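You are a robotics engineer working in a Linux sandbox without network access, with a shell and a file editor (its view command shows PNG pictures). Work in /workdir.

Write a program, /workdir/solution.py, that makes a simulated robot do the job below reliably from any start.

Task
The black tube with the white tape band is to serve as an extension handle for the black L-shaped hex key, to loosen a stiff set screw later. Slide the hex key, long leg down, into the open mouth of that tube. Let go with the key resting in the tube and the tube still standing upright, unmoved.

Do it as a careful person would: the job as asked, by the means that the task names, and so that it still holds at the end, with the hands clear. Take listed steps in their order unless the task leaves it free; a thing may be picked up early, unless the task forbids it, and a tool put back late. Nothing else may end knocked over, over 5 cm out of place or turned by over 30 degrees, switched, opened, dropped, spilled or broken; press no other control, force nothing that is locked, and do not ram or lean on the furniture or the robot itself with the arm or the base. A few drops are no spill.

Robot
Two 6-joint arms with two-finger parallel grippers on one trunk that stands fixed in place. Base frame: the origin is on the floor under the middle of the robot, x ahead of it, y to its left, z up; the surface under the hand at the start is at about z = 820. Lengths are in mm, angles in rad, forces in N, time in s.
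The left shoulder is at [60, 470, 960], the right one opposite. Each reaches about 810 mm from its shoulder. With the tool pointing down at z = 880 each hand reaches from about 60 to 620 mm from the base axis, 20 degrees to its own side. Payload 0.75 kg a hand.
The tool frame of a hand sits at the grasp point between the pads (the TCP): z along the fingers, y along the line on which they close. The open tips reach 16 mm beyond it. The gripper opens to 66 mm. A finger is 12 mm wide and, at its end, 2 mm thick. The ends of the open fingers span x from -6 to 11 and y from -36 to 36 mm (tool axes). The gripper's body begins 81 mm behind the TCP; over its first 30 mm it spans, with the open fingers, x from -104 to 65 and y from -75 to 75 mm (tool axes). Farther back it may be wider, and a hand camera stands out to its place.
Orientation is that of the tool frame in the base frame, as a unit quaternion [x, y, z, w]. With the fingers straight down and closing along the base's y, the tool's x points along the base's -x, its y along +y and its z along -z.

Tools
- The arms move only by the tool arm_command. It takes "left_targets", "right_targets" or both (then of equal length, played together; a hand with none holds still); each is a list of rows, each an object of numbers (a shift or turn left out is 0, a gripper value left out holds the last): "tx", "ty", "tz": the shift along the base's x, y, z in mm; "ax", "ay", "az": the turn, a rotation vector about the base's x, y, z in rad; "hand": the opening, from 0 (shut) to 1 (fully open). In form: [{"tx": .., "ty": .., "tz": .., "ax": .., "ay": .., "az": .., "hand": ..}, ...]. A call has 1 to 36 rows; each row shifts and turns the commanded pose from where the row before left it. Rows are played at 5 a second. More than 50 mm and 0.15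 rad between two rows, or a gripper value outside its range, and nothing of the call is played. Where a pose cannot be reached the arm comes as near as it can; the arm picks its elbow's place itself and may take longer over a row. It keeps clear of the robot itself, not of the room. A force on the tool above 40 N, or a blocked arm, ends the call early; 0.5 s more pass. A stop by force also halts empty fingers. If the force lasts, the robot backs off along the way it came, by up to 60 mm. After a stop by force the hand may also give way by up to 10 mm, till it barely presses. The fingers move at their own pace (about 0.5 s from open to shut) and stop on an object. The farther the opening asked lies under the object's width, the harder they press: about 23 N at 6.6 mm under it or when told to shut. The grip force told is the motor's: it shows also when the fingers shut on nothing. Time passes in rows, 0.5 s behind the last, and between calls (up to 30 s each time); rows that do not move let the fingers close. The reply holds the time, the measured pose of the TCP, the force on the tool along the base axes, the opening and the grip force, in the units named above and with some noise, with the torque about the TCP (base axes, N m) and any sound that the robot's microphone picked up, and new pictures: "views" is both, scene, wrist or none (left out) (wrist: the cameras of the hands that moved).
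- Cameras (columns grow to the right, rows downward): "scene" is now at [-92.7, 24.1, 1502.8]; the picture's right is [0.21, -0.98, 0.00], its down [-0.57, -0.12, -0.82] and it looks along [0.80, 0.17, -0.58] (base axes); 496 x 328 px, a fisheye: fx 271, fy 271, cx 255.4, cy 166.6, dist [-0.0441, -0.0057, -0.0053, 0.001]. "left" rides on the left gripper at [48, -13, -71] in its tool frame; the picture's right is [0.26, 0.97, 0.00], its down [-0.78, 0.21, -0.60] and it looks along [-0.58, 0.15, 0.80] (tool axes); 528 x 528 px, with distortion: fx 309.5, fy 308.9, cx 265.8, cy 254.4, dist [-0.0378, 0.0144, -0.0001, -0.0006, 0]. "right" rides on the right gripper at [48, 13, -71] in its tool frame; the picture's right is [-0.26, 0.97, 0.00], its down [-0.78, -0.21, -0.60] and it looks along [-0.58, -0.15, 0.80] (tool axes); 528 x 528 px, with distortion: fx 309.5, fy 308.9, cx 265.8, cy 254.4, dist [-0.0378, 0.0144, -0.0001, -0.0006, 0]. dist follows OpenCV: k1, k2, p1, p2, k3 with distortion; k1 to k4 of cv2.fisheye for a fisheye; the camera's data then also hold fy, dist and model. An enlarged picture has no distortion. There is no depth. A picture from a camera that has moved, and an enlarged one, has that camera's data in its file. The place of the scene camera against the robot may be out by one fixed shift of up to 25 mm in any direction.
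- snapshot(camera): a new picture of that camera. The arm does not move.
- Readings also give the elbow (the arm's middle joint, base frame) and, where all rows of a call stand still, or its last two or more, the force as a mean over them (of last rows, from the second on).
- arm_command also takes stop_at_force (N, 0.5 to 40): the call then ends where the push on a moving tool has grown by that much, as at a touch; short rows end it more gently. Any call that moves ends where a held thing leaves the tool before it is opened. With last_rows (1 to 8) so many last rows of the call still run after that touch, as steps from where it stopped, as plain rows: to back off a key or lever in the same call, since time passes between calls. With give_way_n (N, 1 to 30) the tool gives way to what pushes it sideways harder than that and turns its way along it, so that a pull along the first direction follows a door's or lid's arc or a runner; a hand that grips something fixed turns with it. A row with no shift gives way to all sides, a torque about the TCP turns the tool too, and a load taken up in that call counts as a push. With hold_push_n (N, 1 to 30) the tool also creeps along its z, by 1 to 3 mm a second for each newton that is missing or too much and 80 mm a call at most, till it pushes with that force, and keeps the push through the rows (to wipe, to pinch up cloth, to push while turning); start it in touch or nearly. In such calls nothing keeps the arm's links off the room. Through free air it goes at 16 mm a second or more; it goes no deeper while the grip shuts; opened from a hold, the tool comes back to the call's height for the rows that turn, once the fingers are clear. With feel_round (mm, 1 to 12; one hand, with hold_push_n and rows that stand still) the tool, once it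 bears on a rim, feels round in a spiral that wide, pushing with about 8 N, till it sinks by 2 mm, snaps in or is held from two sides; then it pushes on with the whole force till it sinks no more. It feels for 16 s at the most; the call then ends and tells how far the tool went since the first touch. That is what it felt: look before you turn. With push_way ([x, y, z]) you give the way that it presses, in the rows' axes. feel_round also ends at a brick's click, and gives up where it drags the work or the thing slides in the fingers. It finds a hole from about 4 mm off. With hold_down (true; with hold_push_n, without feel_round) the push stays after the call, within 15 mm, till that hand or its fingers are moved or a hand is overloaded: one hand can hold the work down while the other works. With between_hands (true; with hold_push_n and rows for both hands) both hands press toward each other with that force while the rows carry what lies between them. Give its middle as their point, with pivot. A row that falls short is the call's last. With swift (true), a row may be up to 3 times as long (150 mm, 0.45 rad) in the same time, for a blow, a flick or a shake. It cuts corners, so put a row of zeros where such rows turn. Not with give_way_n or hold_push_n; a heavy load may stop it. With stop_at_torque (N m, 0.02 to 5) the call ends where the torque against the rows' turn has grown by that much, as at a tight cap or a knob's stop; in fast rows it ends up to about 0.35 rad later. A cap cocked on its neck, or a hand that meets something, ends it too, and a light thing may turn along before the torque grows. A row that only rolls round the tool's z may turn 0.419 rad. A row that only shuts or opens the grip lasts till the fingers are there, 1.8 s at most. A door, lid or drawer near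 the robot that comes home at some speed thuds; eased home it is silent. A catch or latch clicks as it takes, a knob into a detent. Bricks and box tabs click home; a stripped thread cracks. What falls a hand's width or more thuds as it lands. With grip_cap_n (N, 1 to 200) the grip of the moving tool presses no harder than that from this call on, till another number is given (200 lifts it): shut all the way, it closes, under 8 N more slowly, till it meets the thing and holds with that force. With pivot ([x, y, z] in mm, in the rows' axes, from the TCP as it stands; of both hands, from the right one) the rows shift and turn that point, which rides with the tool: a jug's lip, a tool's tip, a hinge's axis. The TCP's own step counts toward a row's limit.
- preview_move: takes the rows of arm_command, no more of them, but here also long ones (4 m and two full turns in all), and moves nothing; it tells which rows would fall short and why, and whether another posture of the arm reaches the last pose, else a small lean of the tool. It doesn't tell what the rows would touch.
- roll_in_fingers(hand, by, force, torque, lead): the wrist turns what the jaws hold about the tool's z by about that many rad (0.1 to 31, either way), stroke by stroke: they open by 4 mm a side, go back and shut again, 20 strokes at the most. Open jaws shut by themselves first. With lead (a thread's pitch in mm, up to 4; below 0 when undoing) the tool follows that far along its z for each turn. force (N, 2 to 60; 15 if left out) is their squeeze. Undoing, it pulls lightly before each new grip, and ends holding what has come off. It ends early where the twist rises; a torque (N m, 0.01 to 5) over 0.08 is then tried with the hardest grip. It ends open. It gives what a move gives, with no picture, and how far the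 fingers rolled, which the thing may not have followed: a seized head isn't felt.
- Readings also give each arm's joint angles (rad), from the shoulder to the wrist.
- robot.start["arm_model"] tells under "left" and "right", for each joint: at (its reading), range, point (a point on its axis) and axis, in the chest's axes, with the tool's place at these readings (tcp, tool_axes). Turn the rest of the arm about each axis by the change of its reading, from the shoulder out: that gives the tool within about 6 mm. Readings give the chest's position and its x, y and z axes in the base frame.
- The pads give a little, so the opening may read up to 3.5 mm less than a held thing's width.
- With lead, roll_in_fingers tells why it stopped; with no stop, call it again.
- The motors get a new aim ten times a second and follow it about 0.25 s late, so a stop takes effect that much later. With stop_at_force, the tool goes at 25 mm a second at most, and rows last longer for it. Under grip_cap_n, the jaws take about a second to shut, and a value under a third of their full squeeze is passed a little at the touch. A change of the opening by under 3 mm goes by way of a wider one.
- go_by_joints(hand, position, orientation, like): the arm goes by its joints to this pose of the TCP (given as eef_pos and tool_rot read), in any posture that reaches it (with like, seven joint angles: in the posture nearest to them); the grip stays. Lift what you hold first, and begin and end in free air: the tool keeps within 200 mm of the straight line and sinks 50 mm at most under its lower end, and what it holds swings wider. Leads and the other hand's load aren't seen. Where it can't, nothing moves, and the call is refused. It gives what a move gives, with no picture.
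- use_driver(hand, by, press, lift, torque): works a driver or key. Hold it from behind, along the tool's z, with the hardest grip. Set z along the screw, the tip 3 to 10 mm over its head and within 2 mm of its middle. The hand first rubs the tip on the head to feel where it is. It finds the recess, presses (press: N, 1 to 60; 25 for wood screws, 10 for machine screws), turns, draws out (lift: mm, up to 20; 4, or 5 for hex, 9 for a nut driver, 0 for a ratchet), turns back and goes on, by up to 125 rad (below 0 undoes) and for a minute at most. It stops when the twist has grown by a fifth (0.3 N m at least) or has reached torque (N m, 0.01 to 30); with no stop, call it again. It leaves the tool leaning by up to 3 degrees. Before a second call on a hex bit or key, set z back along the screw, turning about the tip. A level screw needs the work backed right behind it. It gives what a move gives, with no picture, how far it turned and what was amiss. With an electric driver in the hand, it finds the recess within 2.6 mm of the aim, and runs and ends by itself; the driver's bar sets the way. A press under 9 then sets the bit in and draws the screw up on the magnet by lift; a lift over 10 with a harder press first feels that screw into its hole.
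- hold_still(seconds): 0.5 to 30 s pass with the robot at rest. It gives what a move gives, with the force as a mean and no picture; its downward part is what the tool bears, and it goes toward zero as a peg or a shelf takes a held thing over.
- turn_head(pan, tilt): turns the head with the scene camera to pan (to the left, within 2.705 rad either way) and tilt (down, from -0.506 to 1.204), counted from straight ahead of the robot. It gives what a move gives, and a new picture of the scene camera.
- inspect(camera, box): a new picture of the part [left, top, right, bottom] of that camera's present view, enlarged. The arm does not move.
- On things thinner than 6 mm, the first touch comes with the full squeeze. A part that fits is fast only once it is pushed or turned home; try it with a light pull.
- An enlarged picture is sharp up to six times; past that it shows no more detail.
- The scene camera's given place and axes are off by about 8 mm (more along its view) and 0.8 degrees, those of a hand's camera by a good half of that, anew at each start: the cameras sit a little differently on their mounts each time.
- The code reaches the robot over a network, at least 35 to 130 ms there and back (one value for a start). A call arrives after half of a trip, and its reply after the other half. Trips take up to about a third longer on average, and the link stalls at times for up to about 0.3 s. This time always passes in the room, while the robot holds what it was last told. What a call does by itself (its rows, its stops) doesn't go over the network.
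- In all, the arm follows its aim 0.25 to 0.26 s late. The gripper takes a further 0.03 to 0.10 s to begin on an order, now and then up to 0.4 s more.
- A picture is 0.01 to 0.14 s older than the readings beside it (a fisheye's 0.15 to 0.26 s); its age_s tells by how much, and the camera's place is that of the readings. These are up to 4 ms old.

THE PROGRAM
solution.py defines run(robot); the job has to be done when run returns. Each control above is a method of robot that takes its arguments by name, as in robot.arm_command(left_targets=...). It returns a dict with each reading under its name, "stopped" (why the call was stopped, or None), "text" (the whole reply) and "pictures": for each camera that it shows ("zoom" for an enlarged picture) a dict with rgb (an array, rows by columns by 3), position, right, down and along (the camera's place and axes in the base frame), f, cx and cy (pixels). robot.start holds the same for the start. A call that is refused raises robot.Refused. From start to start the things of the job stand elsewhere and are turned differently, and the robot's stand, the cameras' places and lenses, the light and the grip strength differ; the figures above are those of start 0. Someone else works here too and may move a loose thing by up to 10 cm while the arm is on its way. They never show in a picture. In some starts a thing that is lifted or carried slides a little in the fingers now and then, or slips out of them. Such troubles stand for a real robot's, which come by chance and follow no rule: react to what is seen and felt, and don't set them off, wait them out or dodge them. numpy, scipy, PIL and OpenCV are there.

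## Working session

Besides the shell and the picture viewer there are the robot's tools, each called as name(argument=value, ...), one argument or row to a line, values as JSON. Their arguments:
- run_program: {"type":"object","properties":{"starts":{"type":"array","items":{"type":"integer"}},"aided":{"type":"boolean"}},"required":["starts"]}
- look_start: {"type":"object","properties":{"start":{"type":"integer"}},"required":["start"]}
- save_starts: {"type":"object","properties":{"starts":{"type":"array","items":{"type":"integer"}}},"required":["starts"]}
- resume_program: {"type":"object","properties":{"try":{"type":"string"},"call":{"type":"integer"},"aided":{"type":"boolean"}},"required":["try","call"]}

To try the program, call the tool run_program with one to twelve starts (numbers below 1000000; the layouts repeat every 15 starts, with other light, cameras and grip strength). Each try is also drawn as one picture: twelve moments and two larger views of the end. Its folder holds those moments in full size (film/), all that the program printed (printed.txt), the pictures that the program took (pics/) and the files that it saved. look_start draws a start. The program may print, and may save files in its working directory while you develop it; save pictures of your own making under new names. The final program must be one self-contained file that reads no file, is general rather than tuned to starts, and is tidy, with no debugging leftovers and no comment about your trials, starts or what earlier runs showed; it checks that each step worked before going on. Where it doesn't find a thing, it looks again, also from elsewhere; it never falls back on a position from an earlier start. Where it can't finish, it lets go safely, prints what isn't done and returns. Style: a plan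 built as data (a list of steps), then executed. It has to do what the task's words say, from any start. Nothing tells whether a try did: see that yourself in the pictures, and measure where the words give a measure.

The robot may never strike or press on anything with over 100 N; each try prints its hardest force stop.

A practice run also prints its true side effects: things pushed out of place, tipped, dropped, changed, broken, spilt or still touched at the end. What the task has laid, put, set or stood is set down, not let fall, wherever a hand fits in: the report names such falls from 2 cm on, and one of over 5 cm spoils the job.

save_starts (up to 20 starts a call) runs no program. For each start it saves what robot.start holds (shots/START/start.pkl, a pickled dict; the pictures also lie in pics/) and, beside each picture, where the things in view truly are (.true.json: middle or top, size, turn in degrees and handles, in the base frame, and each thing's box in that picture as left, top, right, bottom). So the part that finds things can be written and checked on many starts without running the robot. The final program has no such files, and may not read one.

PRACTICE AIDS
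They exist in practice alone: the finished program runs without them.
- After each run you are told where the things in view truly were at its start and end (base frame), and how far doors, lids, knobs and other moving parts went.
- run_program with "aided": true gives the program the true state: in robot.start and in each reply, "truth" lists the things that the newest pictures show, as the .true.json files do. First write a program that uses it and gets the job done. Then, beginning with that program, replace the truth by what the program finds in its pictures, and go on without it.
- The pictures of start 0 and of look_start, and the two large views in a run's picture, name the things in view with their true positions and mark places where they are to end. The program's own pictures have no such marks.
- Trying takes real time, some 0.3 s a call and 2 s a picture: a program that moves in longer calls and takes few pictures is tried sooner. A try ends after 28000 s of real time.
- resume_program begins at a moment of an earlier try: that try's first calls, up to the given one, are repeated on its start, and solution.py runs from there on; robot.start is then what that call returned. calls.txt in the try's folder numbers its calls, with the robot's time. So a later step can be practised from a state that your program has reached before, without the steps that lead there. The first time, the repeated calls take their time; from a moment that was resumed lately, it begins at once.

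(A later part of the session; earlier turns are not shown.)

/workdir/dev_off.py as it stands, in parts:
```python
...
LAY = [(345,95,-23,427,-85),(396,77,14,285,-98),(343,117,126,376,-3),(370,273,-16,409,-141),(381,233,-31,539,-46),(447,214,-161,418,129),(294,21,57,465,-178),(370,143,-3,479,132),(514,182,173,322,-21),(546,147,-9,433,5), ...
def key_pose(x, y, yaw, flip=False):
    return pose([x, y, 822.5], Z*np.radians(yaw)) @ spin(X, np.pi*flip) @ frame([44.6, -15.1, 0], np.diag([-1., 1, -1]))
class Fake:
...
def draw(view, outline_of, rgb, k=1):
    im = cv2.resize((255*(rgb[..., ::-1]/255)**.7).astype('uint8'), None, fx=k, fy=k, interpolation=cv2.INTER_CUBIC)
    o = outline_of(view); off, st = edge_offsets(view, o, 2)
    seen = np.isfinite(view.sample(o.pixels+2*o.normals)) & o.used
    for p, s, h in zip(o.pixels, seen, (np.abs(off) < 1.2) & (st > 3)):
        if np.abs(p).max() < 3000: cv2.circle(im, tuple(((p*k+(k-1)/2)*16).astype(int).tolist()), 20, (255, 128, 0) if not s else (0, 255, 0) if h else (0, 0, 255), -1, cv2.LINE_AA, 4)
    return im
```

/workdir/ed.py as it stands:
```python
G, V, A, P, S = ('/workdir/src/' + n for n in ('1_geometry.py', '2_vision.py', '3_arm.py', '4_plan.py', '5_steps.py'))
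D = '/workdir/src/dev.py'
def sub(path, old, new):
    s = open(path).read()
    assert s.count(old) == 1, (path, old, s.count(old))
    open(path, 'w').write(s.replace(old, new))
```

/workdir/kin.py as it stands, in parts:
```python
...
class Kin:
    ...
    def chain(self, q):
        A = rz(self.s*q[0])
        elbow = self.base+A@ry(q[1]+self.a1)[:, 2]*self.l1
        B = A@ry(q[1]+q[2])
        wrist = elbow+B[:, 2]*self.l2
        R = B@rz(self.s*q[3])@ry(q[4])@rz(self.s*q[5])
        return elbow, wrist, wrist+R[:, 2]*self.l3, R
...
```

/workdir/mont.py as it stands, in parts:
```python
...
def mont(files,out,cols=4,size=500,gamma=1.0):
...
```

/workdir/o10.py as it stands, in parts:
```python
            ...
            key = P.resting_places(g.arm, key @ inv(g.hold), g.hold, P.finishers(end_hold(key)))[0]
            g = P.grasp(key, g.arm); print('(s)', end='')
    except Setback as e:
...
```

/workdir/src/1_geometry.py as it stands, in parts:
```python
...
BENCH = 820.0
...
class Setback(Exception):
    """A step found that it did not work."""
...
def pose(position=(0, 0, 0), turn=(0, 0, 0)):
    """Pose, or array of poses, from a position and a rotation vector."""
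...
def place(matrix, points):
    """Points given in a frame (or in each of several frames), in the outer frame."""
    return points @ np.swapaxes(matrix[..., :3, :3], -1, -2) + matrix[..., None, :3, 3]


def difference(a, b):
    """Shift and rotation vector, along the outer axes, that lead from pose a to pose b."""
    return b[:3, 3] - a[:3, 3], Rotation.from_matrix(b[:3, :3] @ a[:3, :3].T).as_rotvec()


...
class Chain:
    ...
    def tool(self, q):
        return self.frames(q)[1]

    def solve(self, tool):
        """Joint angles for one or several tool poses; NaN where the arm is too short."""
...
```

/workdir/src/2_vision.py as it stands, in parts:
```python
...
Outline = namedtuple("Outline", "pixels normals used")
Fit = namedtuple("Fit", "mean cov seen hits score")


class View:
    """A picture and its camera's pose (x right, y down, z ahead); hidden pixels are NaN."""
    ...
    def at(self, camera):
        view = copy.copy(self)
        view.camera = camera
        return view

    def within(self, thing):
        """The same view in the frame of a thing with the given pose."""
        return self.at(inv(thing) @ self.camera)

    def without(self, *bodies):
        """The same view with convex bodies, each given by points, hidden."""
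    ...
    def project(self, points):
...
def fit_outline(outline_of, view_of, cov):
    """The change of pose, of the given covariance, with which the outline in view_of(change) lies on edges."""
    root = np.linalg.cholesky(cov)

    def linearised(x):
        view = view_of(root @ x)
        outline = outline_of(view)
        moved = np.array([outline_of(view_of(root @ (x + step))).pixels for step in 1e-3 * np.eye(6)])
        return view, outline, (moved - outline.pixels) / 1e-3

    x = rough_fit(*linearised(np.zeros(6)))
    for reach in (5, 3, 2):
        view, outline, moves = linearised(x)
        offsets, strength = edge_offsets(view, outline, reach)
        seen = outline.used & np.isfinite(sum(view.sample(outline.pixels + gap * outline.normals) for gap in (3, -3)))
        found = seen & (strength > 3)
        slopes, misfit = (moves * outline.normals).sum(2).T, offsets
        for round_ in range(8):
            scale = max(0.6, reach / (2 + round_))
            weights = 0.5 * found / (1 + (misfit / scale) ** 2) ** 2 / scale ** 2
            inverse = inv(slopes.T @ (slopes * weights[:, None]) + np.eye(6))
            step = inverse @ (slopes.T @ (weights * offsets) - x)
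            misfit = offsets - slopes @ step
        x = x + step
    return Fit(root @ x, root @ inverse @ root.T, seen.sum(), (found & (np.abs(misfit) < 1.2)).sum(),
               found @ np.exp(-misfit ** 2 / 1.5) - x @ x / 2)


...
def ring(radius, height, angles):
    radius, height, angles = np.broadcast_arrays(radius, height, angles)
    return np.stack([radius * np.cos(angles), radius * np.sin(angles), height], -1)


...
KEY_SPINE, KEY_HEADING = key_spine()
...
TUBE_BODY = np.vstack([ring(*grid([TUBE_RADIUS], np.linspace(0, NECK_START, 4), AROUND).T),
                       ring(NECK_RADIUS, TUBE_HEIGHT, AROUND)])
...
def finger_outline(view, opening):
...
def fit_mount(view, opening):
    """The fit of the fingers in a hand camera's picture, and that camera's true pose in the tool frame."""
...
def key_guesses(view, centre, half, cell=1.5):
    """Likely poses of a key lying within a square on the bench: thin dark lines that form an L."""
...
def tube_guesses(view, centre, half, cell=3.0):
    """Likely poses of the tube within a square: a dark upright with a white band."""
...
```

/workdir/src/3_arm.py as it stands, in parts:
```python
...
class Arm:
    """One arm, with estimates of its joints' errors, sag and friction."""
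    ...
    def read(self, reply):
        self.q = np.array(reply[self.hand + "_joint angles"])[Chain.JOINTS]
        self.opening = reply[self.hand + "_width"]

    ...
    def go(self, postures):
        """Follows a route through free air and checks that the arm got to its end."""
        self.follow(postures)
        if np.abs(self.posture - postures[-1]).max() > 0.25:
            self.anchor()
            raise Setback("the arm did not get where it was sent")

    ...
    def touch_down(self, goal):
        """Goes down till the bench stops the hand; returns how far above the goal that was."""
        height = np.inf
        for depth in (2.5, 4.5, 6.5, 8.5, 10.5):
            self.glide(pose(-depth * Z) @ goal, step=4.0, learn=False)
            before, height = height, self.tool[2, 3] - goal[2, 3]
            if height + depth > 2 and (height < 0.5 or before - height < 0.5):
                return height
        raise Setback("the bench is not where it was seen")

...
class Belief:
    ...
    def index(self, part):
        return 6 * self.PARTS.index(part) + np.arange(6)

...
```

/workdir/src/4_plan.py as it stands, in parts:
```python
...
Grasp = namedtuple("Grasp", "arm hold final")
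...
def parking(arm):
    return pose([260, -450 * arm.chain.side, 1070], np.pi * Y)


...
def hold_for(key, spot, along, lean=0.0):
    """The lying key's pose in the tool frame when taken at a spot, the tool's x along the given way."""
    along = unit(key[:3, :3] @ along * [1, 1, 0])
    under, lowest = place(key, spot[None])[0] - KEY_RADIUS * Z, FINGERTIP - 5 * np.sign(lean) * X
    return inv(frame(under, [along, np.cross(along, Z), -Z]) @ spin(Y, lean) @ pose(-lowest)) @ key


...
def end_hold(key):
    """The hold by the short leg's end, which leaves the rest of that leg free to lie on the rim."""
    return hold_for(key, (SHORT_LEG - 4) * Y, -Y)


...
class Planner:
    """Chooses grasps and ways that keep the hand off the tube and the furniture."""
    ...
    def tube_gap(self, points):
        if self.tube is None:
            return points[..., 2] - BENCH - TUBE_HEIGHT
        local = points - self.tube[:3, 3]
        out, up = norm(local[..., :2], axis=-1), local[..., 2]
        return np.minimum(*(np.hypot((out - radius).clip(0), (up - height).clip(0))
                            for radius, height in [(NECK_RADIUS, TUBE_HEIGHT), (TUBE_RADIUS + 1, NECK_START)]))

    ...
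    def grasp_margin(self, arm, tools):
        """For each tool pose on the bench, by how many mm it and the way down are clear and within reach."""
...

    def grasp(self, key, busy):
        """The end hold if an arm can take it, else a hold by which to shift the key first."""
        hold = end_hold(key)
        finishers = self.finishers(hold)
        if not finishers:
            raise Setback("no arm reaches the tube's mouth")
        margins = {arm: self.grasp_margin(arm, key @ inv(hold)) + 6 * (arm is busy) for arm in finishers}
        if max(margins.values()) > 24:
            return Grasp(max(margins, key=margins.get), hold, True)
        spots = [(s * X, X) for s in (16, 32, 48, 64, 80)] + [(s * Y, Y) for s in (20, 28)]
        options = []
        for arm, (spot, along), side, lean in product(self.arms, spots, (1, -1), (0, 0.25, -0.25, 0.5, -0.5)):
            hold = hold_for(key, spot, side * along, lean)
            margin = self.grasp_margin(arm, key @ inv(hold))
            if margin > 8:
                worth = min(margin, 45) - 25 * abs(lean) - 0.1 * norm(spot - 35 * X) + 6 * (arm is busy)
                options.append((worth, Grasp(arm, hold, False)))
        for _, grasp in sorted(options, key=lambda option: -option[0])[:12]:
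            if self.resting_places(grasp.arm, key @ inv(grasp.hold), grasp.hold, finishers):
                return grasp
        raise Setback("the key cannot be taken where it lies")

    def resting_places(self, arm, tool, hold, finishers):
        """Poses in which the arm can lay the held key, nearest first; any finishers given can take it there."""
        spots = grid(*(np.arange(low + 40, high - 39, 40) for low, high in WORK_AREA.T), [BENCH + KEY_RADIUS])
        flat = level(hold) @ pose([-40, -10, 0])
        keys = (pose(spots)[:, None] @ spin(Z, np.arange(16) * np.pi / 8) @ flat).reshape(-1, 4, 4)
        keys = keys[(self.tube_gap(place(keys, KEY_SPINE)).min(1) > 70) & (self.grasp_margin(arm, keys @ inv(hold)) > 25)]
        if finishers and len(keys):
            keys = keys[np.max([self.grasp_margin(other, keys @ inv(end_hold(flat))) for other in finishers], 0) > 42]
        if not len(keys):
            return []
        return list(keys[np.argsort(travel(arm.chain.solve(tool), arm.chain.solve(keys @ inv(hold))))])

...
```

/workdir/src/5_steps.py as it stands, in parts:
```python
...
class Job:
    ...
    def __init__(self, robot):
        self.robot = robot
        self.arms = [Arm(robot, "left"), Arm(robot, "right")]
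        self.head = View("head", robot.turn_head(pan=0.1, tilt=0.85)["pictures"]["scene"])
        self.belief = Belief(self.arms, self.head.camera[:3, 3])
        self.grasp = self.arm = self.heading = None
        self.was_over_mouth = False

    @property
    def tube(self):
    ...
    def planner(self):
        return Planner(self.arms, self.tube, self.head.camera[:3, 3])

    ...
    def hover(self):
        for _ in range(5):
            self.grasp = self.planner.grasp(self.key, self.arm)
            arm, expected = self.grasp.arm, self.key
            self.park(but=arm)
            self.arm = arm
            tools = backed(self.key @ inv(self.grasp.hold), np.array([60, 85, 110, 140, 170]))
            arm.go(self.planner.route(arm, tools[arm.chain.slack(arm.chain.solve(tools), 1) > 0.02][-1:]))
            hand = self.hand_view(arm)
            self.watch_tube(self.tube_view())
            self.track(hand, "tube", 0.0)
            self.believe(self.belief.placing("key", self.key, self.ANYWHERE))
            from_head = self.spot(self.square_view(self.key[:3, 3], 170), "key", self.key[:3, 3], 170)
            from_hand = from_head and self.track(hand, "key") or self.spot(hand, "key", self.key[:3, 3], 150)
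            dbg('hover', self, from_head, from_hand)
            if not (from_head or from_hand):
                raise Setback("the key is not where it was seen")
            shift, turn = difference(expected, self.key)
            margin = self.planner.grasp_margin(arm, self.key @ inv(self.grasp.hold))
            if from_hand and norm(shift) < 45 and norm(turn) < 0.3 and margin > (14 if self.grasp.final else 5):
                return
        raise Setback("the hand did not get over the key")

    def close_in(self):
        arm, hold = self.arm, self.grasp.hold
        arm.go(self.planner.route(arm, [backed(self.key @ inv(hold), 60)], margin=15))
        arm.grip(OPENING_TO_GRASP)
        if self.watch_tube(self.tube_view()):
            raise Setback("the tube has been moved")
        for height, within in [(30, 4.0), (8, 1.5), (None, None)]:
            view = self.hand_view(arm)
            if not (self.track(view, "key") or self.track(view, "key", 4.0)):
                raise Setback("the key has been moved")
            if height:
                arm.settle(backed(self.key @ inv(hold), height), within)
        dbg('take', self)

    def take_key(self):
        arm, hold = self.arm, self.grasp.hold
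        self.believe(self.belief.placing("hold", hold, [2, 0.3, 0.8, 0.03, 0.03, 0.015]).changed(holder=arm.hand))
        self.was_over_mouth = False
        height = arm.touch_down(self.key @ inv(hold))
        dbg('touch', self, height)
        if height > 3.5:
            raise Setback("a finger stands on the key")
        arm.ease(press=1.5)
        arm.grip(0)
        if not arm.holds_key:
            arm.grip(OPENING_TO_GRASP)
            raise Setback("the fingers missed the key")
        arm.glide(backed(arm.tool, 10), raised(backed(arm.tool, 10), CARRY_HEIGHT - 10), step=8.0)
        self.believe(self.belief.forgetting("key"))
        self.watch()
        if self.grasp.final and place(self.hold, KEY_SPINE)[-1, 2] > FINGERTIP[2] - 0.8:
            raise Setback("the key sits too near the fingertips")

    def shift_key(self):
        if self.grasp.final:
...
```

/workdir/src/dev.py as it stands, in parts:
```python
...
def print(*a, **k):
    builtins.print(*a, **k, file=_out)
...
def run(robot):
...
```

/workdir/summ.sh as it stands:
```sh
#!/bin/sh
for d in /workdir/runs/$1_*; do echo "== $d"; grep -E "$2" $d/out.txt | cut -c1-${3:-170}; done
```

View /workdir/runs/024_start4/film.png

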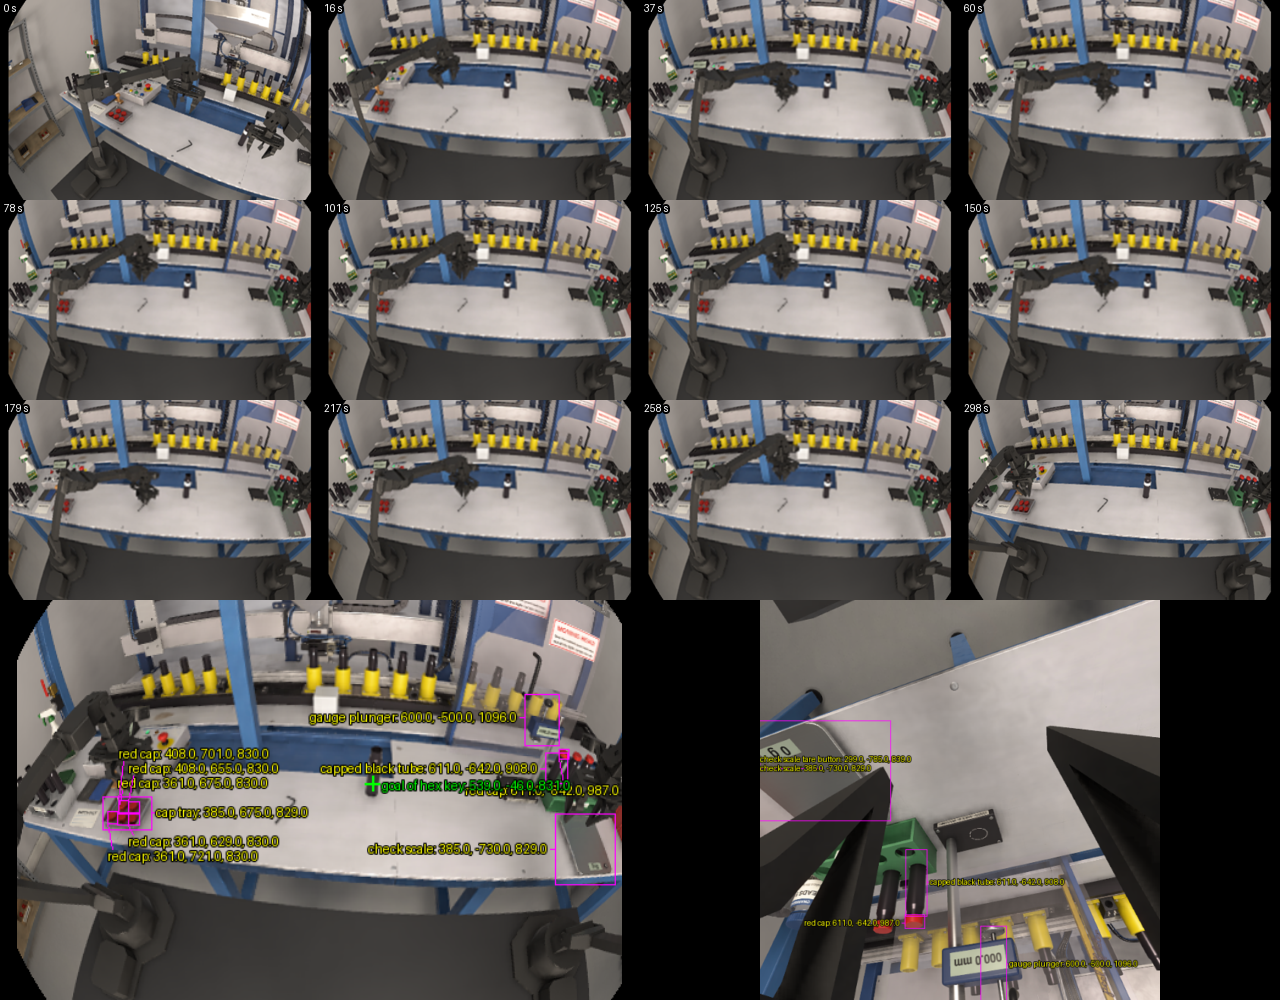

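```bash
cd /workdir && cat > o12.py <<'EOF'
exec(open('dev_off.py').read())
dbg = lambda *a: None
log = pickle.load(open(f'runs/{sys.argv[1]}/log.pkl','rb'))
class R: start = log[0][2]
arm = Arm(R, 'left')
ims = []
for i, (name, kw, r) in enumerate(log[:int(sys.argv[2])]):
    if 'left_joint angles' in r: arm.read(r)
    if 'left' in r.get('pictures', {}):
        view = View('left', r['pictures']['left']).within(arm.chain.tool(arm.q))
        fit, mount = fit_mount(view, arm.opening)
        d = inv(view.camera) @ mount
        print(i, 'w', arm.opening, '%d/%d' % (fit.hits, fit.seen), 'score %.0f' % fit.score, d[:3, 3], np.degrees(Rotation.from_matrix(d[:3, :3]).as_rotvec()), 'cam', view.camera[:3, 3])
        if i in (0, 33): ims.append(draw(view.at(arm.mount), lambda v: finger_outline(v, arm.opening), r['pictures']['left']['rgb'], 1))
print(inv(view.camera) @ arm.mount[:, 3], arm.mount_hits)
ims.append(cv2.imread(f'runs/{sys.argv[1]}/sees/033_left.jpg'))
cv2.imwrite('tmp/m.png', np.hstack(ims))
EOF
python o12.py 024_start4 60
```

```text
0 w 65.7 84/84 score 81 [ 3.64  3.15 -1.96] [-0.14 -0.03 -0.11] cam [ 47.7  -11.77 -70.2 ]
9 w 65.7 81/84 score 78 [ 4.7   2.68 -2.72] [-0.15  0.03 -0.07] cam [ 46.56 -12.86 -69.9 ]
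15 w 18.0 73/84 score 65 [ 4.31  4.02 -3.07] [ 0.05 -0.03 -0.27] cam [ 46.97 -12.23 -69.13]
17 w 18.0 73/84 score 65 [ 4.72  2.84 -2.54] [ 0.07 -0.02 -0.21] cam [ 46.34 -12.46 -70.25]
19 w 18.0 69/84 score 64 [ 4.21  3.23 -1.39] [ 0.03 -0.02 -0.25] cam [ 47.4  -12.38 -70.81]
23 w 18.0 71/84 score 65 [ 3.26  4.39 -1.05] [ 0.02 -0.02 -0.22] cam [ 48.82 -11.79 -70.42]
29 w 18.0 66/84 score 60 [ 2.95  3.94 -1.86] [ 0.05 -0.02 -0.21] cam [ 48.18 -11.29 -70.31]
31 w 18.0 69/84 score 63 [ 3.56  4.75 -2.26] [ 0.05 -0.02 -0.25] cam [ 48.33 -11.83 -69.56]
33 w 18.0 72/84 score 66 [ 3.28  4.36 -2.13] [ 0.05 -0.02 -0.19] cam [ 48.42 -11.54 -70.36]
41 w 18.2 73/84 score 66 [ 3.63  4.4  -2.72] [ 0.03 -0.01 -0.22] cam [ 48.17 -11.91 -70.04]
47 w 18.2 67/84 score 61 [ 2.74  4.28 -2.4 ] [ 0.05 -0.02 -0.22] cam [ 48.52 -11.22 -70.64]
49 w 18.2 71/84 score 65 [ 2.96  4.41 -2.71] [ 0.06 -0.02 -0.25] cam [ 48.4  -11.31 -70.41]
51 w 18.2 63/84 score 54 [ 3.64  4.29 -2.42] [ 0.01 -0.01 -0.22] cam [ 48.54 -11.9  -70.85]
[ 3.55  3.43 -0.94  1.  ] 84
```

View /workdir/tmp/m.png

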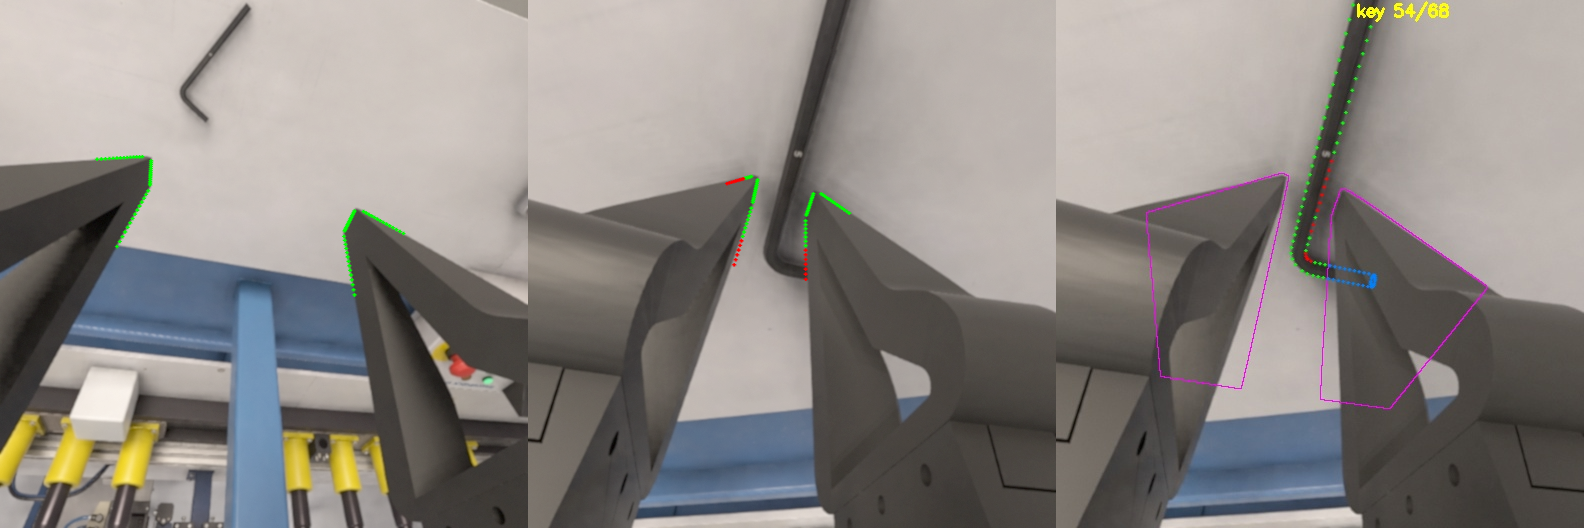

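```bash
cd /workdir && cat mont.py && python mont.py 3 528 1 runs/024_start4/sees/025_left.jpg runs/024_start4/sees/029_left.jpg runs/024_start4/sees/031_left.jpg
```

```text
import sys,cv2,numpy as np,os
def mont(files,out,cols=4,size=500,gamma=1.0):
    ims=[]
    for f in files:
        im=cv2.imread(f) if isinstance(f,str) else f
        s=size/max(im.shape[:2])
        im=cv2.resize(im,None,fx=s,fy=s,interpolation=cv2.INTER_AREA if s<1 else cv2.INTER_CUBIC)
        im=(255*(im/255.)**gamma).astype('uint8')
        c=np.zeros((size,size,3),'uint8'); c[:im.shape[0],:im.shape[1]]=im[:size,:size]
        if isinstance(f,str): cv2.putText(c,os.path.basename(f),(5,20),0,.6,(0,0,255),2)
        ims.append(c)
    while len(ims)%cols: ims.append(ims[0]*0)
    cv2.imwrite(out,np.vstack([np.hstack(ims[i:i+cols]) for i in range(0,len(ims),cols)]))
if __name__=='__main__':
    mont(sys.argv[4:],'tmp/m.png',int(sys.argv[1]),int(sys.argv[2]),float(sys.argv[3]))
```

View /workdir/tmp/m.png

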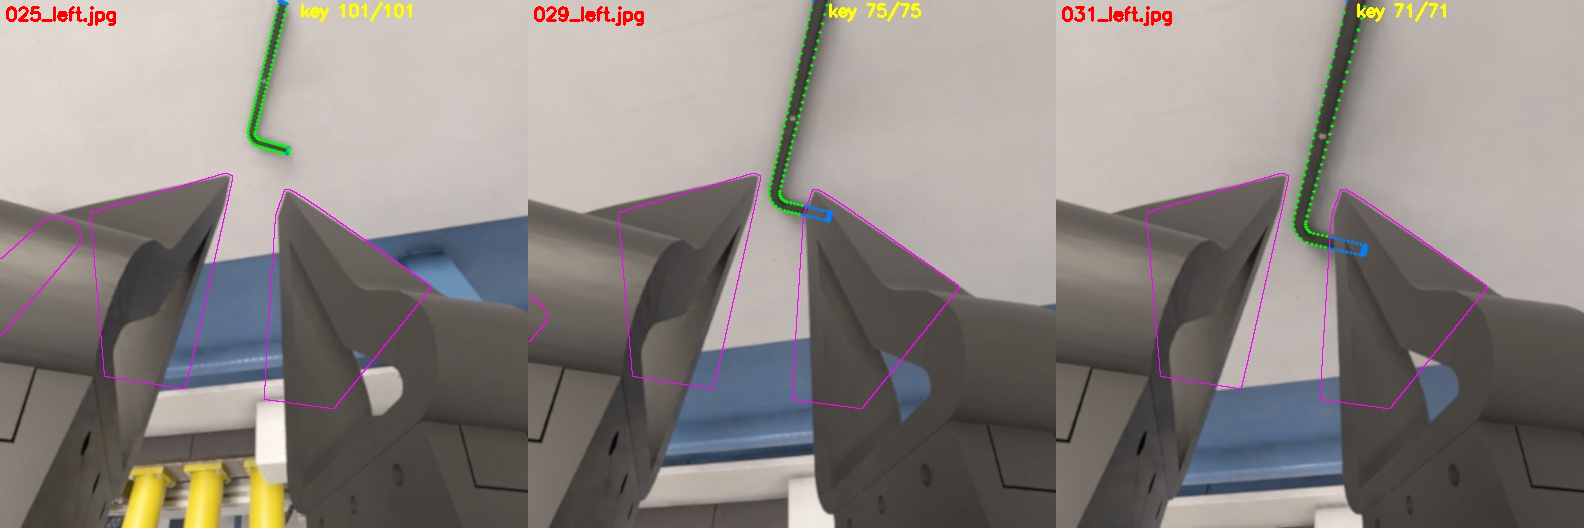

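```bash
cd /workdir && python - <<'EOF'
from ed import *
sub(V, '''        slopes, misfit = (moves * outline.normals).sum(2).T, offsets
''', '''        slopes, misfit = np.c_[(moves * outline.normals).sum(2).T, np.full(len(offsets), EDGE_BLEED)], offsets
''')
sub(V, '''            inverse = inv(slopes.T @ (slopes * weights[:, None]) + np.eye(6))
            step = inverse @ (slopes.T @ (weights * offsets) - x)
            misfit = offsets - slopes @ step
        x = x + step
    return Fit(root @ x, root @ inverse @ root.T,''', '''            inverse = inv(slopes.T @ (slopes * weights[:, None]) + np.eye(7))
            step = inverse @ (slopes.T @ (weights * offsets) - np.r_[x, 0])
            misfit = offsets - slopes @ step
        x, misfit = x + step[:6], misfit + EDGE_BLEED * step[6]
    dbg('bleed', outline_of, view.eye, step[6] * EDGE_BLEED, found.sum())
    return Fit(root @ x, root @ inverse[:6, :6] @ root.T,''')
sub(V, '''Fit = namedtuple("Fit", "mean cov seen hits score")
''', '''Fit = namedtuple("Fit", "mean cov seen hits score")
EDGE_BLEED = 0.5  # pixels by which blur and shadow may shift all of a picture's edges outward or inward
''')
sub(S, '''        if height > 3.5:
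            raise Setback("a finger stands on the key")
''', '''        if height > 9:
            raise Setback("something stops the hand above the bench")
''')
sub(A, "for depth in (2.5, 4.5, 6.5, 8.5, 10.5):", "for depth in np.arange(2.5, 15, 2):")
EOF
cat > o13.py <<'EOF'
# replays a logged run through the present code's vision only, as long as the calls match
exec(open('dev_off.py').read())
B = {}
def dbg(what, *a):
    if what == 'bleed' and a[3] > 40: B.setdefault((a[0].__name__, a[1]), []).append(a[2])
    if what == 'take': print('  take err', difference(a[0].key @ inv(a[0].grasp.hold), a[0].arm.tool)[0], 'off', np.degrees(a[0].arm.offset))
    if what == 'touch': print('  touch %.1f' % a[1])
class Replay:
    class Refused(Exception): pass
    def __init__(s, log): s.log, s.start, s.i = log, log[0][2], 0
    def __getattr__(s, name):
        def call(**kw):
            s.i += 1
            if name != 'arm_command':
                while s.i < len(s.log) and s.log[s.i][0] == 'arm_command': s.i += 1
            elif s.i < len(s.log) and s.log[s.i][0] != name: s.i -= 1
            if s.i >= min(len(s.log), 70) or s.log[s.i][0] != name: raise KeyboardInterrupt(f'{s.i} {name}')
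            return s.log[s.i][2]
        return call
for n in sys.argv[1:]:
    B.clear(); print(n)
    try: run(Replay(pickle.load(open(f'runs/{n}/log.pkl', 'rb'))))
    except KeyboardInterrupt as e: print('  end', e)
    for k, v in B.items(): print('  ', k, np.percentile(v, [0, 25, 50, 75, 100]))
EOF
python o13.py 024_start4 024_start12 024_start20 024_start10
```

```text
024_start4
Setback at 'close in on the key': the key has been moved.
  take err [ 1.83 -1.58  4.1 ] off [ 0.23 -0.06  0.05 -2.63 -0.07 -0.04]
  touch 2.3
Setback at 'take the key': the fingers missed the key.
  take err [ 1.62 -1.93  3.46] off [ 0.28 -0.18  0.15 -2.63 -0.07 -0.01]
  touch 1.9
Setback at 'take the key': the fingers missed the key.
  end 70 snapshot
   ('<lambda>', 'left') [-0.32 -0.29 -0.26 -0.24 -0.21]
   ('<lambda>', 'right') [-0.02  0.    0.01  0.05  0.09]
   ('tube_outline', 'head') [-0.08  0.04  0.07  0.08  0.1 ]
   ('key_outline', 'head') [0.03 0.04 0.07 0.07 0.07]
   ('key_outline', 'left') [-0.51 -0.3  -0.22 -0.15 -0.13]
024_start12
Setback at 'close in on the key': the key has been moved.
  take err [-1.02  0.3   8.8 ] off [ 0.67 -0.27  0.52 -0.13 -1.11 -1.09]
  touch -0.3
Done: the key hangs in the upright tube.
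   ('<lambda>', 'left') [-0.21 -0.17 -0.14 -0.1  -0.07]
   ('<lambda>', 'right') [0.04 0.07 0.08 0.14 0.28]
   ('tube_outline', 'head') [-0.02  0.05  0.27  0.28  0.31]
   ('key_outline', 'head') [-0.16 -0.08  0.03  0.06  0.07]
   ('key_outline', 'left') [-0.42 -0.19 -0.11 -0.06 -0.01]
   ('tube_outline', 'left') [-0.02 -0.02 -0.02 -0.02 -0.02]
024_start20
  take err [-0.51  0.13  6.95] off [-2.23 -0.42 -0.    3.51  1.48  1.13]
  touch 1.7
  take err [-0.14  0.75  7.1 ] off [-1.9  -0.31  0.22  4.07  1.07  0.93]
  touch -0.2
  end 70 inspect
   ('<lambda>', 'left') [-0.14 -0.07 -0.03  0.    0.06]
   ('<lambda>', 'right') [0.02 0.05 0.08 0.11 0.14]
   ('tube_outline', 'head') [0.01 0.18 0.24 0.31 0.35]
   ('key_outline', 'head') [-0.24 -0.16 -0.07 -0.03  0.  ]
   ('tube_outline', 'left') [-0.11 -0.07 -0.02  0.04  0.1 ]
   ('key_outline', 'left') [-0.29 -0.1  -0.05  0.01  0.12]
024_start10
  take err [ 0.58 -0.28  8.38] off [-0.21  0.06  0.07  0.09  0.86 -1.73]
  touch -1.1
Setback at 'turn the key upright': stopped in row 15 (left hand): the held thing left the tool; the commanded pose is now the measured one.
  take err [-1.01  0.09  6.62] off [-0.24  0.1   0.09  0.11  1.2  -1.87]
  touch -1.2
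  end 70 inspect
   ('<lambda>', 'left') [-0.14 -0.06 -0.02  0.03  0.2 ]
   ('<lambda>', 'right') [-0.22 -0.19 -0.17 -0.15 -0.12]
   ('tube_outline', 'head') [-0.03 -0.    0.14  0.29  0.32]
   ('key_outline', 'head') [-0.13 -0.03  0.04  0.06  0.11]
   ('key_outline', 'left') [-0.22 -0.12 -0.01  0.01  0.07]
   ('tube_outline', 'left') [-0.37 -0.22 -0.06  0.1   0.26]
```

```bash
cd /workdir && python - <<'EOF'
from ed import *
sub(V, "EDGE_BLEED = 0.5 ", "EDGE_BLEED = 0.3 ")
sub(V, "    dbg('bleed', outline_of, view.eye, step[6] * EDGE_BLEED, found.sum())\n", "")
EOF
cat > o14.py <<'EOF'
exec(open('dev_off.py').read())
dbg = lambda *a: None
from multiprocessing import Pool
rb = Fake(0); arms = [Arm(rb, 'left'), Arm(rb, 'right')]
for a in arms: a.q = a.chain.solve(parking(a))
H = np.array([-93, 24, 1503.])
def one(seed):
    rng = np.random.default_rng(seed)
    while True:
        x, y, yaw, tx, ty = LAY[rng.integers(15)]
        P = Planner(arms, pose([tx, ty, BENCH]), H)
        if sys.argv[1] == 'moved':
            d = ring(rng.uniform(50, 100), 0, rng.uniform(0, 7)); key = key_pose(x+d[0], y+d[1], yaw+rng.normal(0, 15))
        elif sys.argv[1] == 'near':
            d = ring(rng.uniform(0, 90), 0, rng.uniform(0, 7)); key = key_pose(tx+d[0], ty+d[1], rng.uniform(0, 360), rng.integers(2))
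        else:
            key = key_pose(rng.uniform(250, 570), rng.uniform(-300, 450), rng.uniform(0, 360), rng.integers(2))
        pts = place(key, KEY_SPINE); gap = P.tube_gap(pts).min()
        if gap > 2 and 240 < pts[:, 0].mean() < 570: break
    t = time.time()
    try:
        g = P.grasp(key, None); res = ('final' if g.final else 'shift') + g.arm.hand[0]
    except Setback as e: res = 'FAIL ' + str(e)[:12]
    return res, pts.mean(0)[:2].round(), (tx, ty), round(gap), key[2, 2] > 0, round(np.degrees(np.arctan2(key[1, 0], key[0, 0]))), time.time()-t
with Pool(8) as p: out = p.map(one, range(int(sys.argv[2])))
print(Counter(o[0] for o in out), 'max dt %.1f' % max(o[-1] for o in out))
for o in [o for o in out if o[0].startswith('FAIL')][:25]: print(*o[:-1])
EOF
nproc; export OMP_NUM_THREADS=1 OPENBLAS_NUM_THREADS=1; time python o14.py moved 300; python o14.py near 200;  python o14.py any 300
```

```text
2
Counter({'finall': 165, 'shiftl': 108, 'shiftr': 15, 'finalr': 8, 'FAIL the key cann': 4}) max dt 8.6
FAIL the key cann [562.  15.] (397, 33) 119 False -84
FAIL the key cann [564.  42.] (433, 5) 64 False 173
FAIL the key cann [485. 137.] (418, 129) 33 False 60
FAIL the key cann [485. 152.] (418, 129) 22 False 16
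Counter({'shiftr': 84, 'shiftl': 57, 'FAIL the key cann': 48, 'finall': 6, 'finalr': 5}) max dt 8.0
FAIL the key cann [479. -26.] (506, -20) 12 True -47
FAIL the key cann [ 456. -189.] (436, -158) 5 False 150
FAIL the key cann [367.  33.] (397, 33) 13 True -57
FAIL the key cann [ 531. -157.] (465, -178) 33 True -108
FAIL the key cann [306. -34.] (322, -21) 3 True -10
FAIL the key cann [512.  29.] (433, 5) 26 True 62
FAIL the key cann [398. -74.] (427, -85) 7 True -60
FAIL the key cann [ 528. -206.] (465, -178) 29 False 13
FAIL the key cann [401. -99.] (427, -85) 17 True -51
FAIL the key cann [ 383. -152.] (409, -141) 11 False 81
FAIL the key cann [ 498. -216.] (465, -178) 8 True -76
FAIL the key cann [507. 162.] (479, 132) 14 True -65
FAIL the key cann [ 387. -155.] (409, -141) 6 True -72
FAIL the key cann [ 481. -164.] (465, -178) 8 False -33
FAIL the key cann [289.  50.] (312, 61) 12 True -46
FAIL the key cann [ 446. -183.] (465, -178) 3 False 64
FAIL the key cann [247.  54.] (312, 61) 20 True -23
FAIL the key cann [555. -85.] (539, -46) 23 True 33
FAIL the key cann [ 516. -188.] (465, -178) 4 False -73
FAIL the key cann [364.  23.] (376, -3) 8 True -111
FAIL the key cann [450. -37.] (427, -85) 23 True -54
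FAIL the key cann [449. 119.] (479, 132) 6 False 57
FAIL the key cann [445. -66.] (427, -85) 6 True -176
FAIL the key cann [ 262. -106.] (285, -98) 11 True -50
FAIL the key cann [555. -74.] (539, -46) 14 True 29
Counter({'finall': 113, 'shiftl': 70, 'finalr': 59, 'shiftr': 54, 'FAIL the key cann': 4}) max dt 8.0
FAIL the key cann [505. 202.] (479, 132) 20 False 45
FAIL the key cann [356.  26.] (397, 33) 27 True -58
FAIL the key cann [ 504. -249.] (465, -178) 43 True 25
FAIL the key cann [548. 269.] (479, 132) 81 False -139
real	1m36.957s
user	2m48.299s
sys	0m16.665s
```

```bash
cd /workdir && python - <<'EOF'
from ed import *
s = open(P).read()
i, j = s.index('    def grasp(self, key, busy):'), s.index('    def resting_places(')
s = s[:i] + '''    def grasp(self, key, busy, misses):
        """The end hold if an arm can take it, else a hold by which to shift the key first; misses vary the choice."""
        hold = end_hold(key)
        finishers = self.finishers(hold)
        if not finishers:
            raise Setback("no arm reaches the tube's mouth")
        margins = {arm: self.grasp_margin(arm, key @ inv(hold)) + 6 * (arm is busy) for arm in finishers}
        if max(margins.values()) > 24 and misses % 4 < 3:
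            return Grasp(max(margins, key=margins.get), hold, True)
        spots = [(s * X, X) for s in (16, 32, 48, 64, 78, 88)] + [(s * Y, Y) for s in (20, 29)]
        choices = list(product(spots, (1, -1), np.linspace(-0.8, 0.8, 9).round(1)))
        holds = np.array([hold_for(key, spot, side * along, lean) for (spot, along), side, lean in choices])
        drawbacks = np.array([25 * abs(lean) + 0.1 * norm(spot - 35 * X) for (spot, _), _, lean in choices])
        drawbacks += np.random.default_rng(misses).normal(0, 8, len(choices)) * (misses > 1)
        options = []
        for arm in self.arms:
            for hold, margin, drawback in zip(holds, self.grasp_margin(arm, key @ inv(holds)), drawbacks):
                if margin > 6:
                    options.append((min(margin, 45) - drawback + 6 * (arm is busy), Grasp(arm, hold, False)))
        for _, grasp in sorted(options, key=lambda option: -option[0])[:12]:
            if self.resting_places(grasp.arm, key @ inv(grasp.hold), grasp.hold, finishers):
                return grasp
        raise Setback("no place was found to shift the key to" if options else "the key cannot be taken where it lies")

''' + s[j:]
open(P, 'w').write(s)
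sub(S, "self.planner.grasp(self.key, self.arm)", "self.planner.grasp(self.key, self.arm, self.misses)")
sub(S, "        self.was_over_mouth = False\n\n", "        self.misses, self.was_over_mouth = 0, False\n\n")
sub(S, "        arm, hold = self.arm, self.grasp.hold\n        arm.go(", "        arm, hold = self.arm, self.grasp.hold\n        self.misses += 1\n        arm.go(")
sub(S, '''            raise Setback("the key sits too near the fingertips")
''', '''            raise Setback("the key sits too near the fingertips")
        self.misses = 0
''')
sub(S, "(14 if self.grasp.final else 5)", "(14 if self.grasp.final else 4)")
EOF
sed -i 's/P.grasp(key, None)/P.grasp(key, None, 0)/; s/P.grasp(key, g.arm)/P.grasp(key, g.arm, 0)/; s/Pool(8)/Pool(2)/' o14.py o10.py
export OMP_NUM_THREADS=1 OPENBLAS_NUM_THREADS=1; time python o14.py moved 300; python o14.py near 200;  python o14.py any 300
```

```text
Counter({'finall': 165, 'shiftl': 112, 'shiftr': 12, 'finalr': 8, 'FAIL the key cann': 3}) max dt 1.8
FAIL the key cann [564.  42.] (433, 5) 64 False 173
FAIL the key cann [485. 137.] (418, 129) 33 False 60
FAIL the key cann [485. 152.] (418, 129) 22 False 16
Counter({'shiftr': 99, 'shiftl': 66, 'FAIL the key cann': 16, 'FAIL no place was': 8, 'finall': 6, 'finalr': 5}) max dt 1.5
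FAIL no place was [ 459. -206.] (420, -191) 22 False -147
FAIL the key cann [479. -26.] (506, -20) 12 True -47
FAIL no place was [306. -34.] (322, -21) 3 True -10
FAIL the key cann [512.  29.] (433, 5) 26 True 62
FAIL the key cann [ 498. -216.] (465, -178) 8 True -76
FAIL no place was [507. 162.] (479, 132) 14 True -65
FAIL the key cann [ 387. -155.] (409, -141) 6 True -72
FAIL the key cann [ 481. -164.] (465, -178) 8 False -33
FAIL the key cann [ 446. -183.] (465, -178) 3 False 64
FAIL the key cann [555. -85.] (539, -46) 23 True 33
FAIL no place was [450. -37.] (427, -85) 23 True -54
FAIL the key cann [555. -74.] (539, -46) 14 True 29
FAIL the key cann [473. 140.] (418, 129) 27 True -51
FAIL the key cann [490. 128.] (418, 129) 29 False 28
FAIL the key cann [539.  89.] (479, 132) 19 False -60
FAIL the key cann [560.  -9.] (506, -20) 24 True -46
FAIL the key cann [534. 135.] (479, 132) 31 False 85
FAIL no place was [499. -57.] (506, -20) 23 True 2
FAIL no place was [558.  17.] (506, -20) 9 True -164
FAIL no place was [ 439. -142.] (409, -141) 9 True 133
FAIL the key cann [ 449. -128.] (436, -158) 8 False -14
FAIL the key cann [539.  38.] (506, -20) 16 True 77
FAIL the key cann [ 507. -206.] (465, -178) 26 False 40
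FAIL no place was [514.  75.] (479, 132) 23 True 16
Counter({'finall': 113, 'shiftl': 71, 'finalr': 59, 'shiftr': 56, 'FAIL the key cann': 1}) max dt 1.7
FAIL the key cann [505. 202.] (479, 132) 20 False 45
real	1m49.796s
user	2m59.265s
sys	0m12.797s
```

```bash
cd /workdir && python - <<'EOF'
from ed import *
sub(P, '''        for _, grasp in sorted(options, key=lambda option: -option[0])[:12]:
            if self.resting_places(grasp.arm, key @ inv(grasp.hold), grasp.hold, finishers):
                return grasp
        raise Setback("no place was found to shift the key to" if options else "the key cannot be taken where it lies")
''', '''        for takers, (_, grasp) in product((finishers, []), sorted(options, key=lambda option: -option[0])[:12]):
            if self.resting_places(grasp.arm, key @ inv(grasp.hold), grasp.hold, takers):
                return grasp
        raise Setback("the key cannot be taken where it lies")
''')
EOF
./summ.sh 023 "DROP|LANDED|found|Setback|Done|Not" 140 | head -70
```

```text
== /workdir/runs/023_start101
7 found key [320.6  89.9 822.7] tube [508.9 -36.6] true [318.0, 104.0, 822.0] [506.0, -20.0, 896.0]
DROP at [391.2  98.9 883.2] low 46 tool down 35 leg down -14
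Setback at 'hang the key beside the tube': test drop.
LANDED [  1.8 -41.9 -61.2] dist 42
33 found key [392.7  56.6 822.5] tube [505.8 -21. ] true [393.0, 57.0, 822.0] [506.0, -20.0, 896.0]
DROP at [440.9  25.3 996.6] low 130 tool down 92 leg down 77
Setback at 'hang the key beside the tube': test drop.
LANDED [  85.1  -38.3 -174.6] dist 93
59 found key [518.1 -32.6 929.5] tube [516.8  -8.9] true [526.0, -13.0, 822.0] [506.0, -20.0, 896.0]
Done: the key hangs in the upright tube.
== /workdir/runs/023_start105
7 found key [350.4 100.2 822.5] tube [432.5 -81.1] true [345.0, 95.0, 822.0] [427.0, -85.0, 896.0]
Setback at 'close in on the key': the key has been moved.
DROP at [391.6  12.8 939.4] low 79 tool down 82 leg down 77
Setback at 'hang the key beside the tube': test drop.
LANDED [  12.4  100.2 -117.4] dist 101
46 found key [410.4 117.1 822.3] tube [432.2 -81.1] true [404.0, 113.0, 822.0] [427.0, -85.0, 896.0]
Setback at 'take the key': a finger stands on the key.
69 found key [411.1 117.4 822.3] tube [432.8 -80.8] true [404.0, 113.0, 822.0] [427.0, -85.0, 896.0]
Setback at 'hover over the key': the hand did not get over the key.
Setback at 'find the tube and the key': no clear way was found.
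Setback at 'free the hands': no clear way was found.
Setback at 'free the hands': no clear way was found.
Setback at 'free the hands': no clear way was found.
Setback at 'free the hands': no clear way was found.
Setback at 'free the hands': no clear way was found.
Setback at 'free the hands': no clear way was found.
Setback at 'free the hands': no clear way was found.
Setback at 'free the hands': no clear way was found.
Setback at 'free the hands': no clear way was found.
Setback at 'free the hands': no clear way was found.
Not done: the key is not known to rest in the tube; gave up at 'free the hands'.
== /workdir/runs/023_start109
7 found key [382.9 243.3 822.6] tube [543.7 -36.7] true [381.0, 233.0, 822.0] [539.0, -46.0, 896.0]
DROP at [475.7  26.3 951.4] low 88 tool down 87 leg down 85
Setback at 'hang the key beside the tube': test drop.
LANDED [ 175.3   77.7 -169.4] dist 192
50 found key [540.2 -33.1 928.4] tube [545.6 -39. ] true [651.0, 104.0, 782.0] [539.0, -46.0, 896.0]
Setback at 'check the result': the key was not found.
Setback at 'find the tube and the key': the key was not found.
Setback at 'find the tube and the key': the key was not found.
Setback at 'find the tube and the key': the key was not found.
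Setback at 'find the tube and the key': the key was not found.
Setback at 'find the tube and the key': the key was not found.
Setback at 'find the tube and the key': the key was not found.
Setback at 'find the tube and the key': the key was not found.
Setback at 'find the tube and the key': the key was not found.
Setback at 'find the tube and the key': the key was not found.
Setback at 'find the tube and the key': the key was not found.
Setback at 'find the tube and the key': the key was not found.
Setback at 'find the tube and the key': the key was not found.
Setback at 'find the tube and the key': the key was not found.
Not done: the key is not known to rest in the tube; gave up at 'find the tube and the key'.
== /workdir/runs/023_start23
7 found key [503.1 173.1 822.5] tube [309.2 -31.4] true [514.0, 182.0, 822.0] [322.0, -21.0, 896.0]
DROP at [338.6  68.6 916.7] low 51 tool down 80 leg down 77
Setback at 'hang the key beside the tube': test drop.
LANDED [-11.6 -75.6 -94.7] dist 76
35 found key [322.3 -12.9 822.3] tube [317.2 -26.7] true [327.0, -7.0, 822.0] [322.0, -21.0, 896.0]
Setback at 'hover over the key': the key cannot be taken where it lies.
37 found key [322.4 -13.  822.4] tube [317.4 -26.9] true [327.0, -7.0, 822.0] [322.0, -21.0, 896.0]
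Setback at 'hover over the key': the key cannot be taken where it lies.
39 found key [322.6 -13.1 822.4] tube [317.5 -26.9] true [327.0, -7.0, 822.0] [322.0, -21.0, 896.0]
Setback at 'hover over the key': the key cannot be taken where it lies.
41 found key [322.6 -13.2 822.4] tube [317.6 -27. ] true [327.0, -7.0, 822.0] [322.0, -21.0, 896.0]
Setback at 'hover over the key': the key cannot be taken where it lies.
43 found key [322.7 -13.2 822.4] tube [317.7 -27. ] true [327.0, -7.0, 822.0] [322.0, -21.0, 896.0]
Setback at 'hover over the key': the key cannot be taken where it lies.
45 found key [322.8 -13.2 822.4] tube [317.7 -27. ] true [327.0, -7.0, 822.0] [322.0, -21.0, 896.0]
```

```bash
cd /workdir && cat > o15.py <<'EOF'
exec(open('dev_off.py').read())
dbg = lambda *a: None
log = pickle.load(open('runs/023_start101/log.pkl','rb'))
ims = []
for i in range(50, 60):
    name, kw, r = log[i]
    if name != 'inspect': continue
    view = View('head', r['pictures']['zoom']); tube = tube_guesses(view, np.array([506, -20]), 60)
    if not tube: continue
    fit = fit_outline(tube_outline, lambda x: view.within(tube[0] @ pose(x[:3], x[3:])), np.diag([5, 5, 3, .01, .01, .01])**2)
    tube = tube[0] @ pose(fit.mean[:3], fit.mean[3:])
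    v = view.without(place(tube, TUBE_BODY))
    gs = key_guesses(v, np.array([506, -20]), 150)
    print(i, kw, tube[:3, 3], [place(g, np.array([[44.6, 15.1, 0]]))[0] for g in gs])
    p = view.project(tube[:3, 3]).astype(int)
    ims.append(r['pictures']['zoom']['rgb'][max(p[1]-130, 0):p[1]+70, max(p[0]-100, 0):p[0]+100, ::-1])
from mont import mont
mont(ims, 'tmp/m.png', len(ims), 400, .8)
EOF
python o15.py
```

```text
52 {'camera': 'scene', 'box': [245, 105, 308, 198]} [532.19 -41.41 820.4 ] [array([430.17,  43.52, 822.5 ]), array([429.46,  44.25, 822.5 ]), array([429.71,  46.79, 822.5 ])]
57 {'camera': 'scene', 'box': [117, 99, 297, 242]} [532.92 -40.53 820.47] []
58 {'camera': 'scene', 'box': [236, 102, 417, 244]} [533.52 -40.45 820.1 ] []
59 {'camera': 'scene', 'box': [272, 103, 310, 170]} [532.04 -41.76 820.62] []
```

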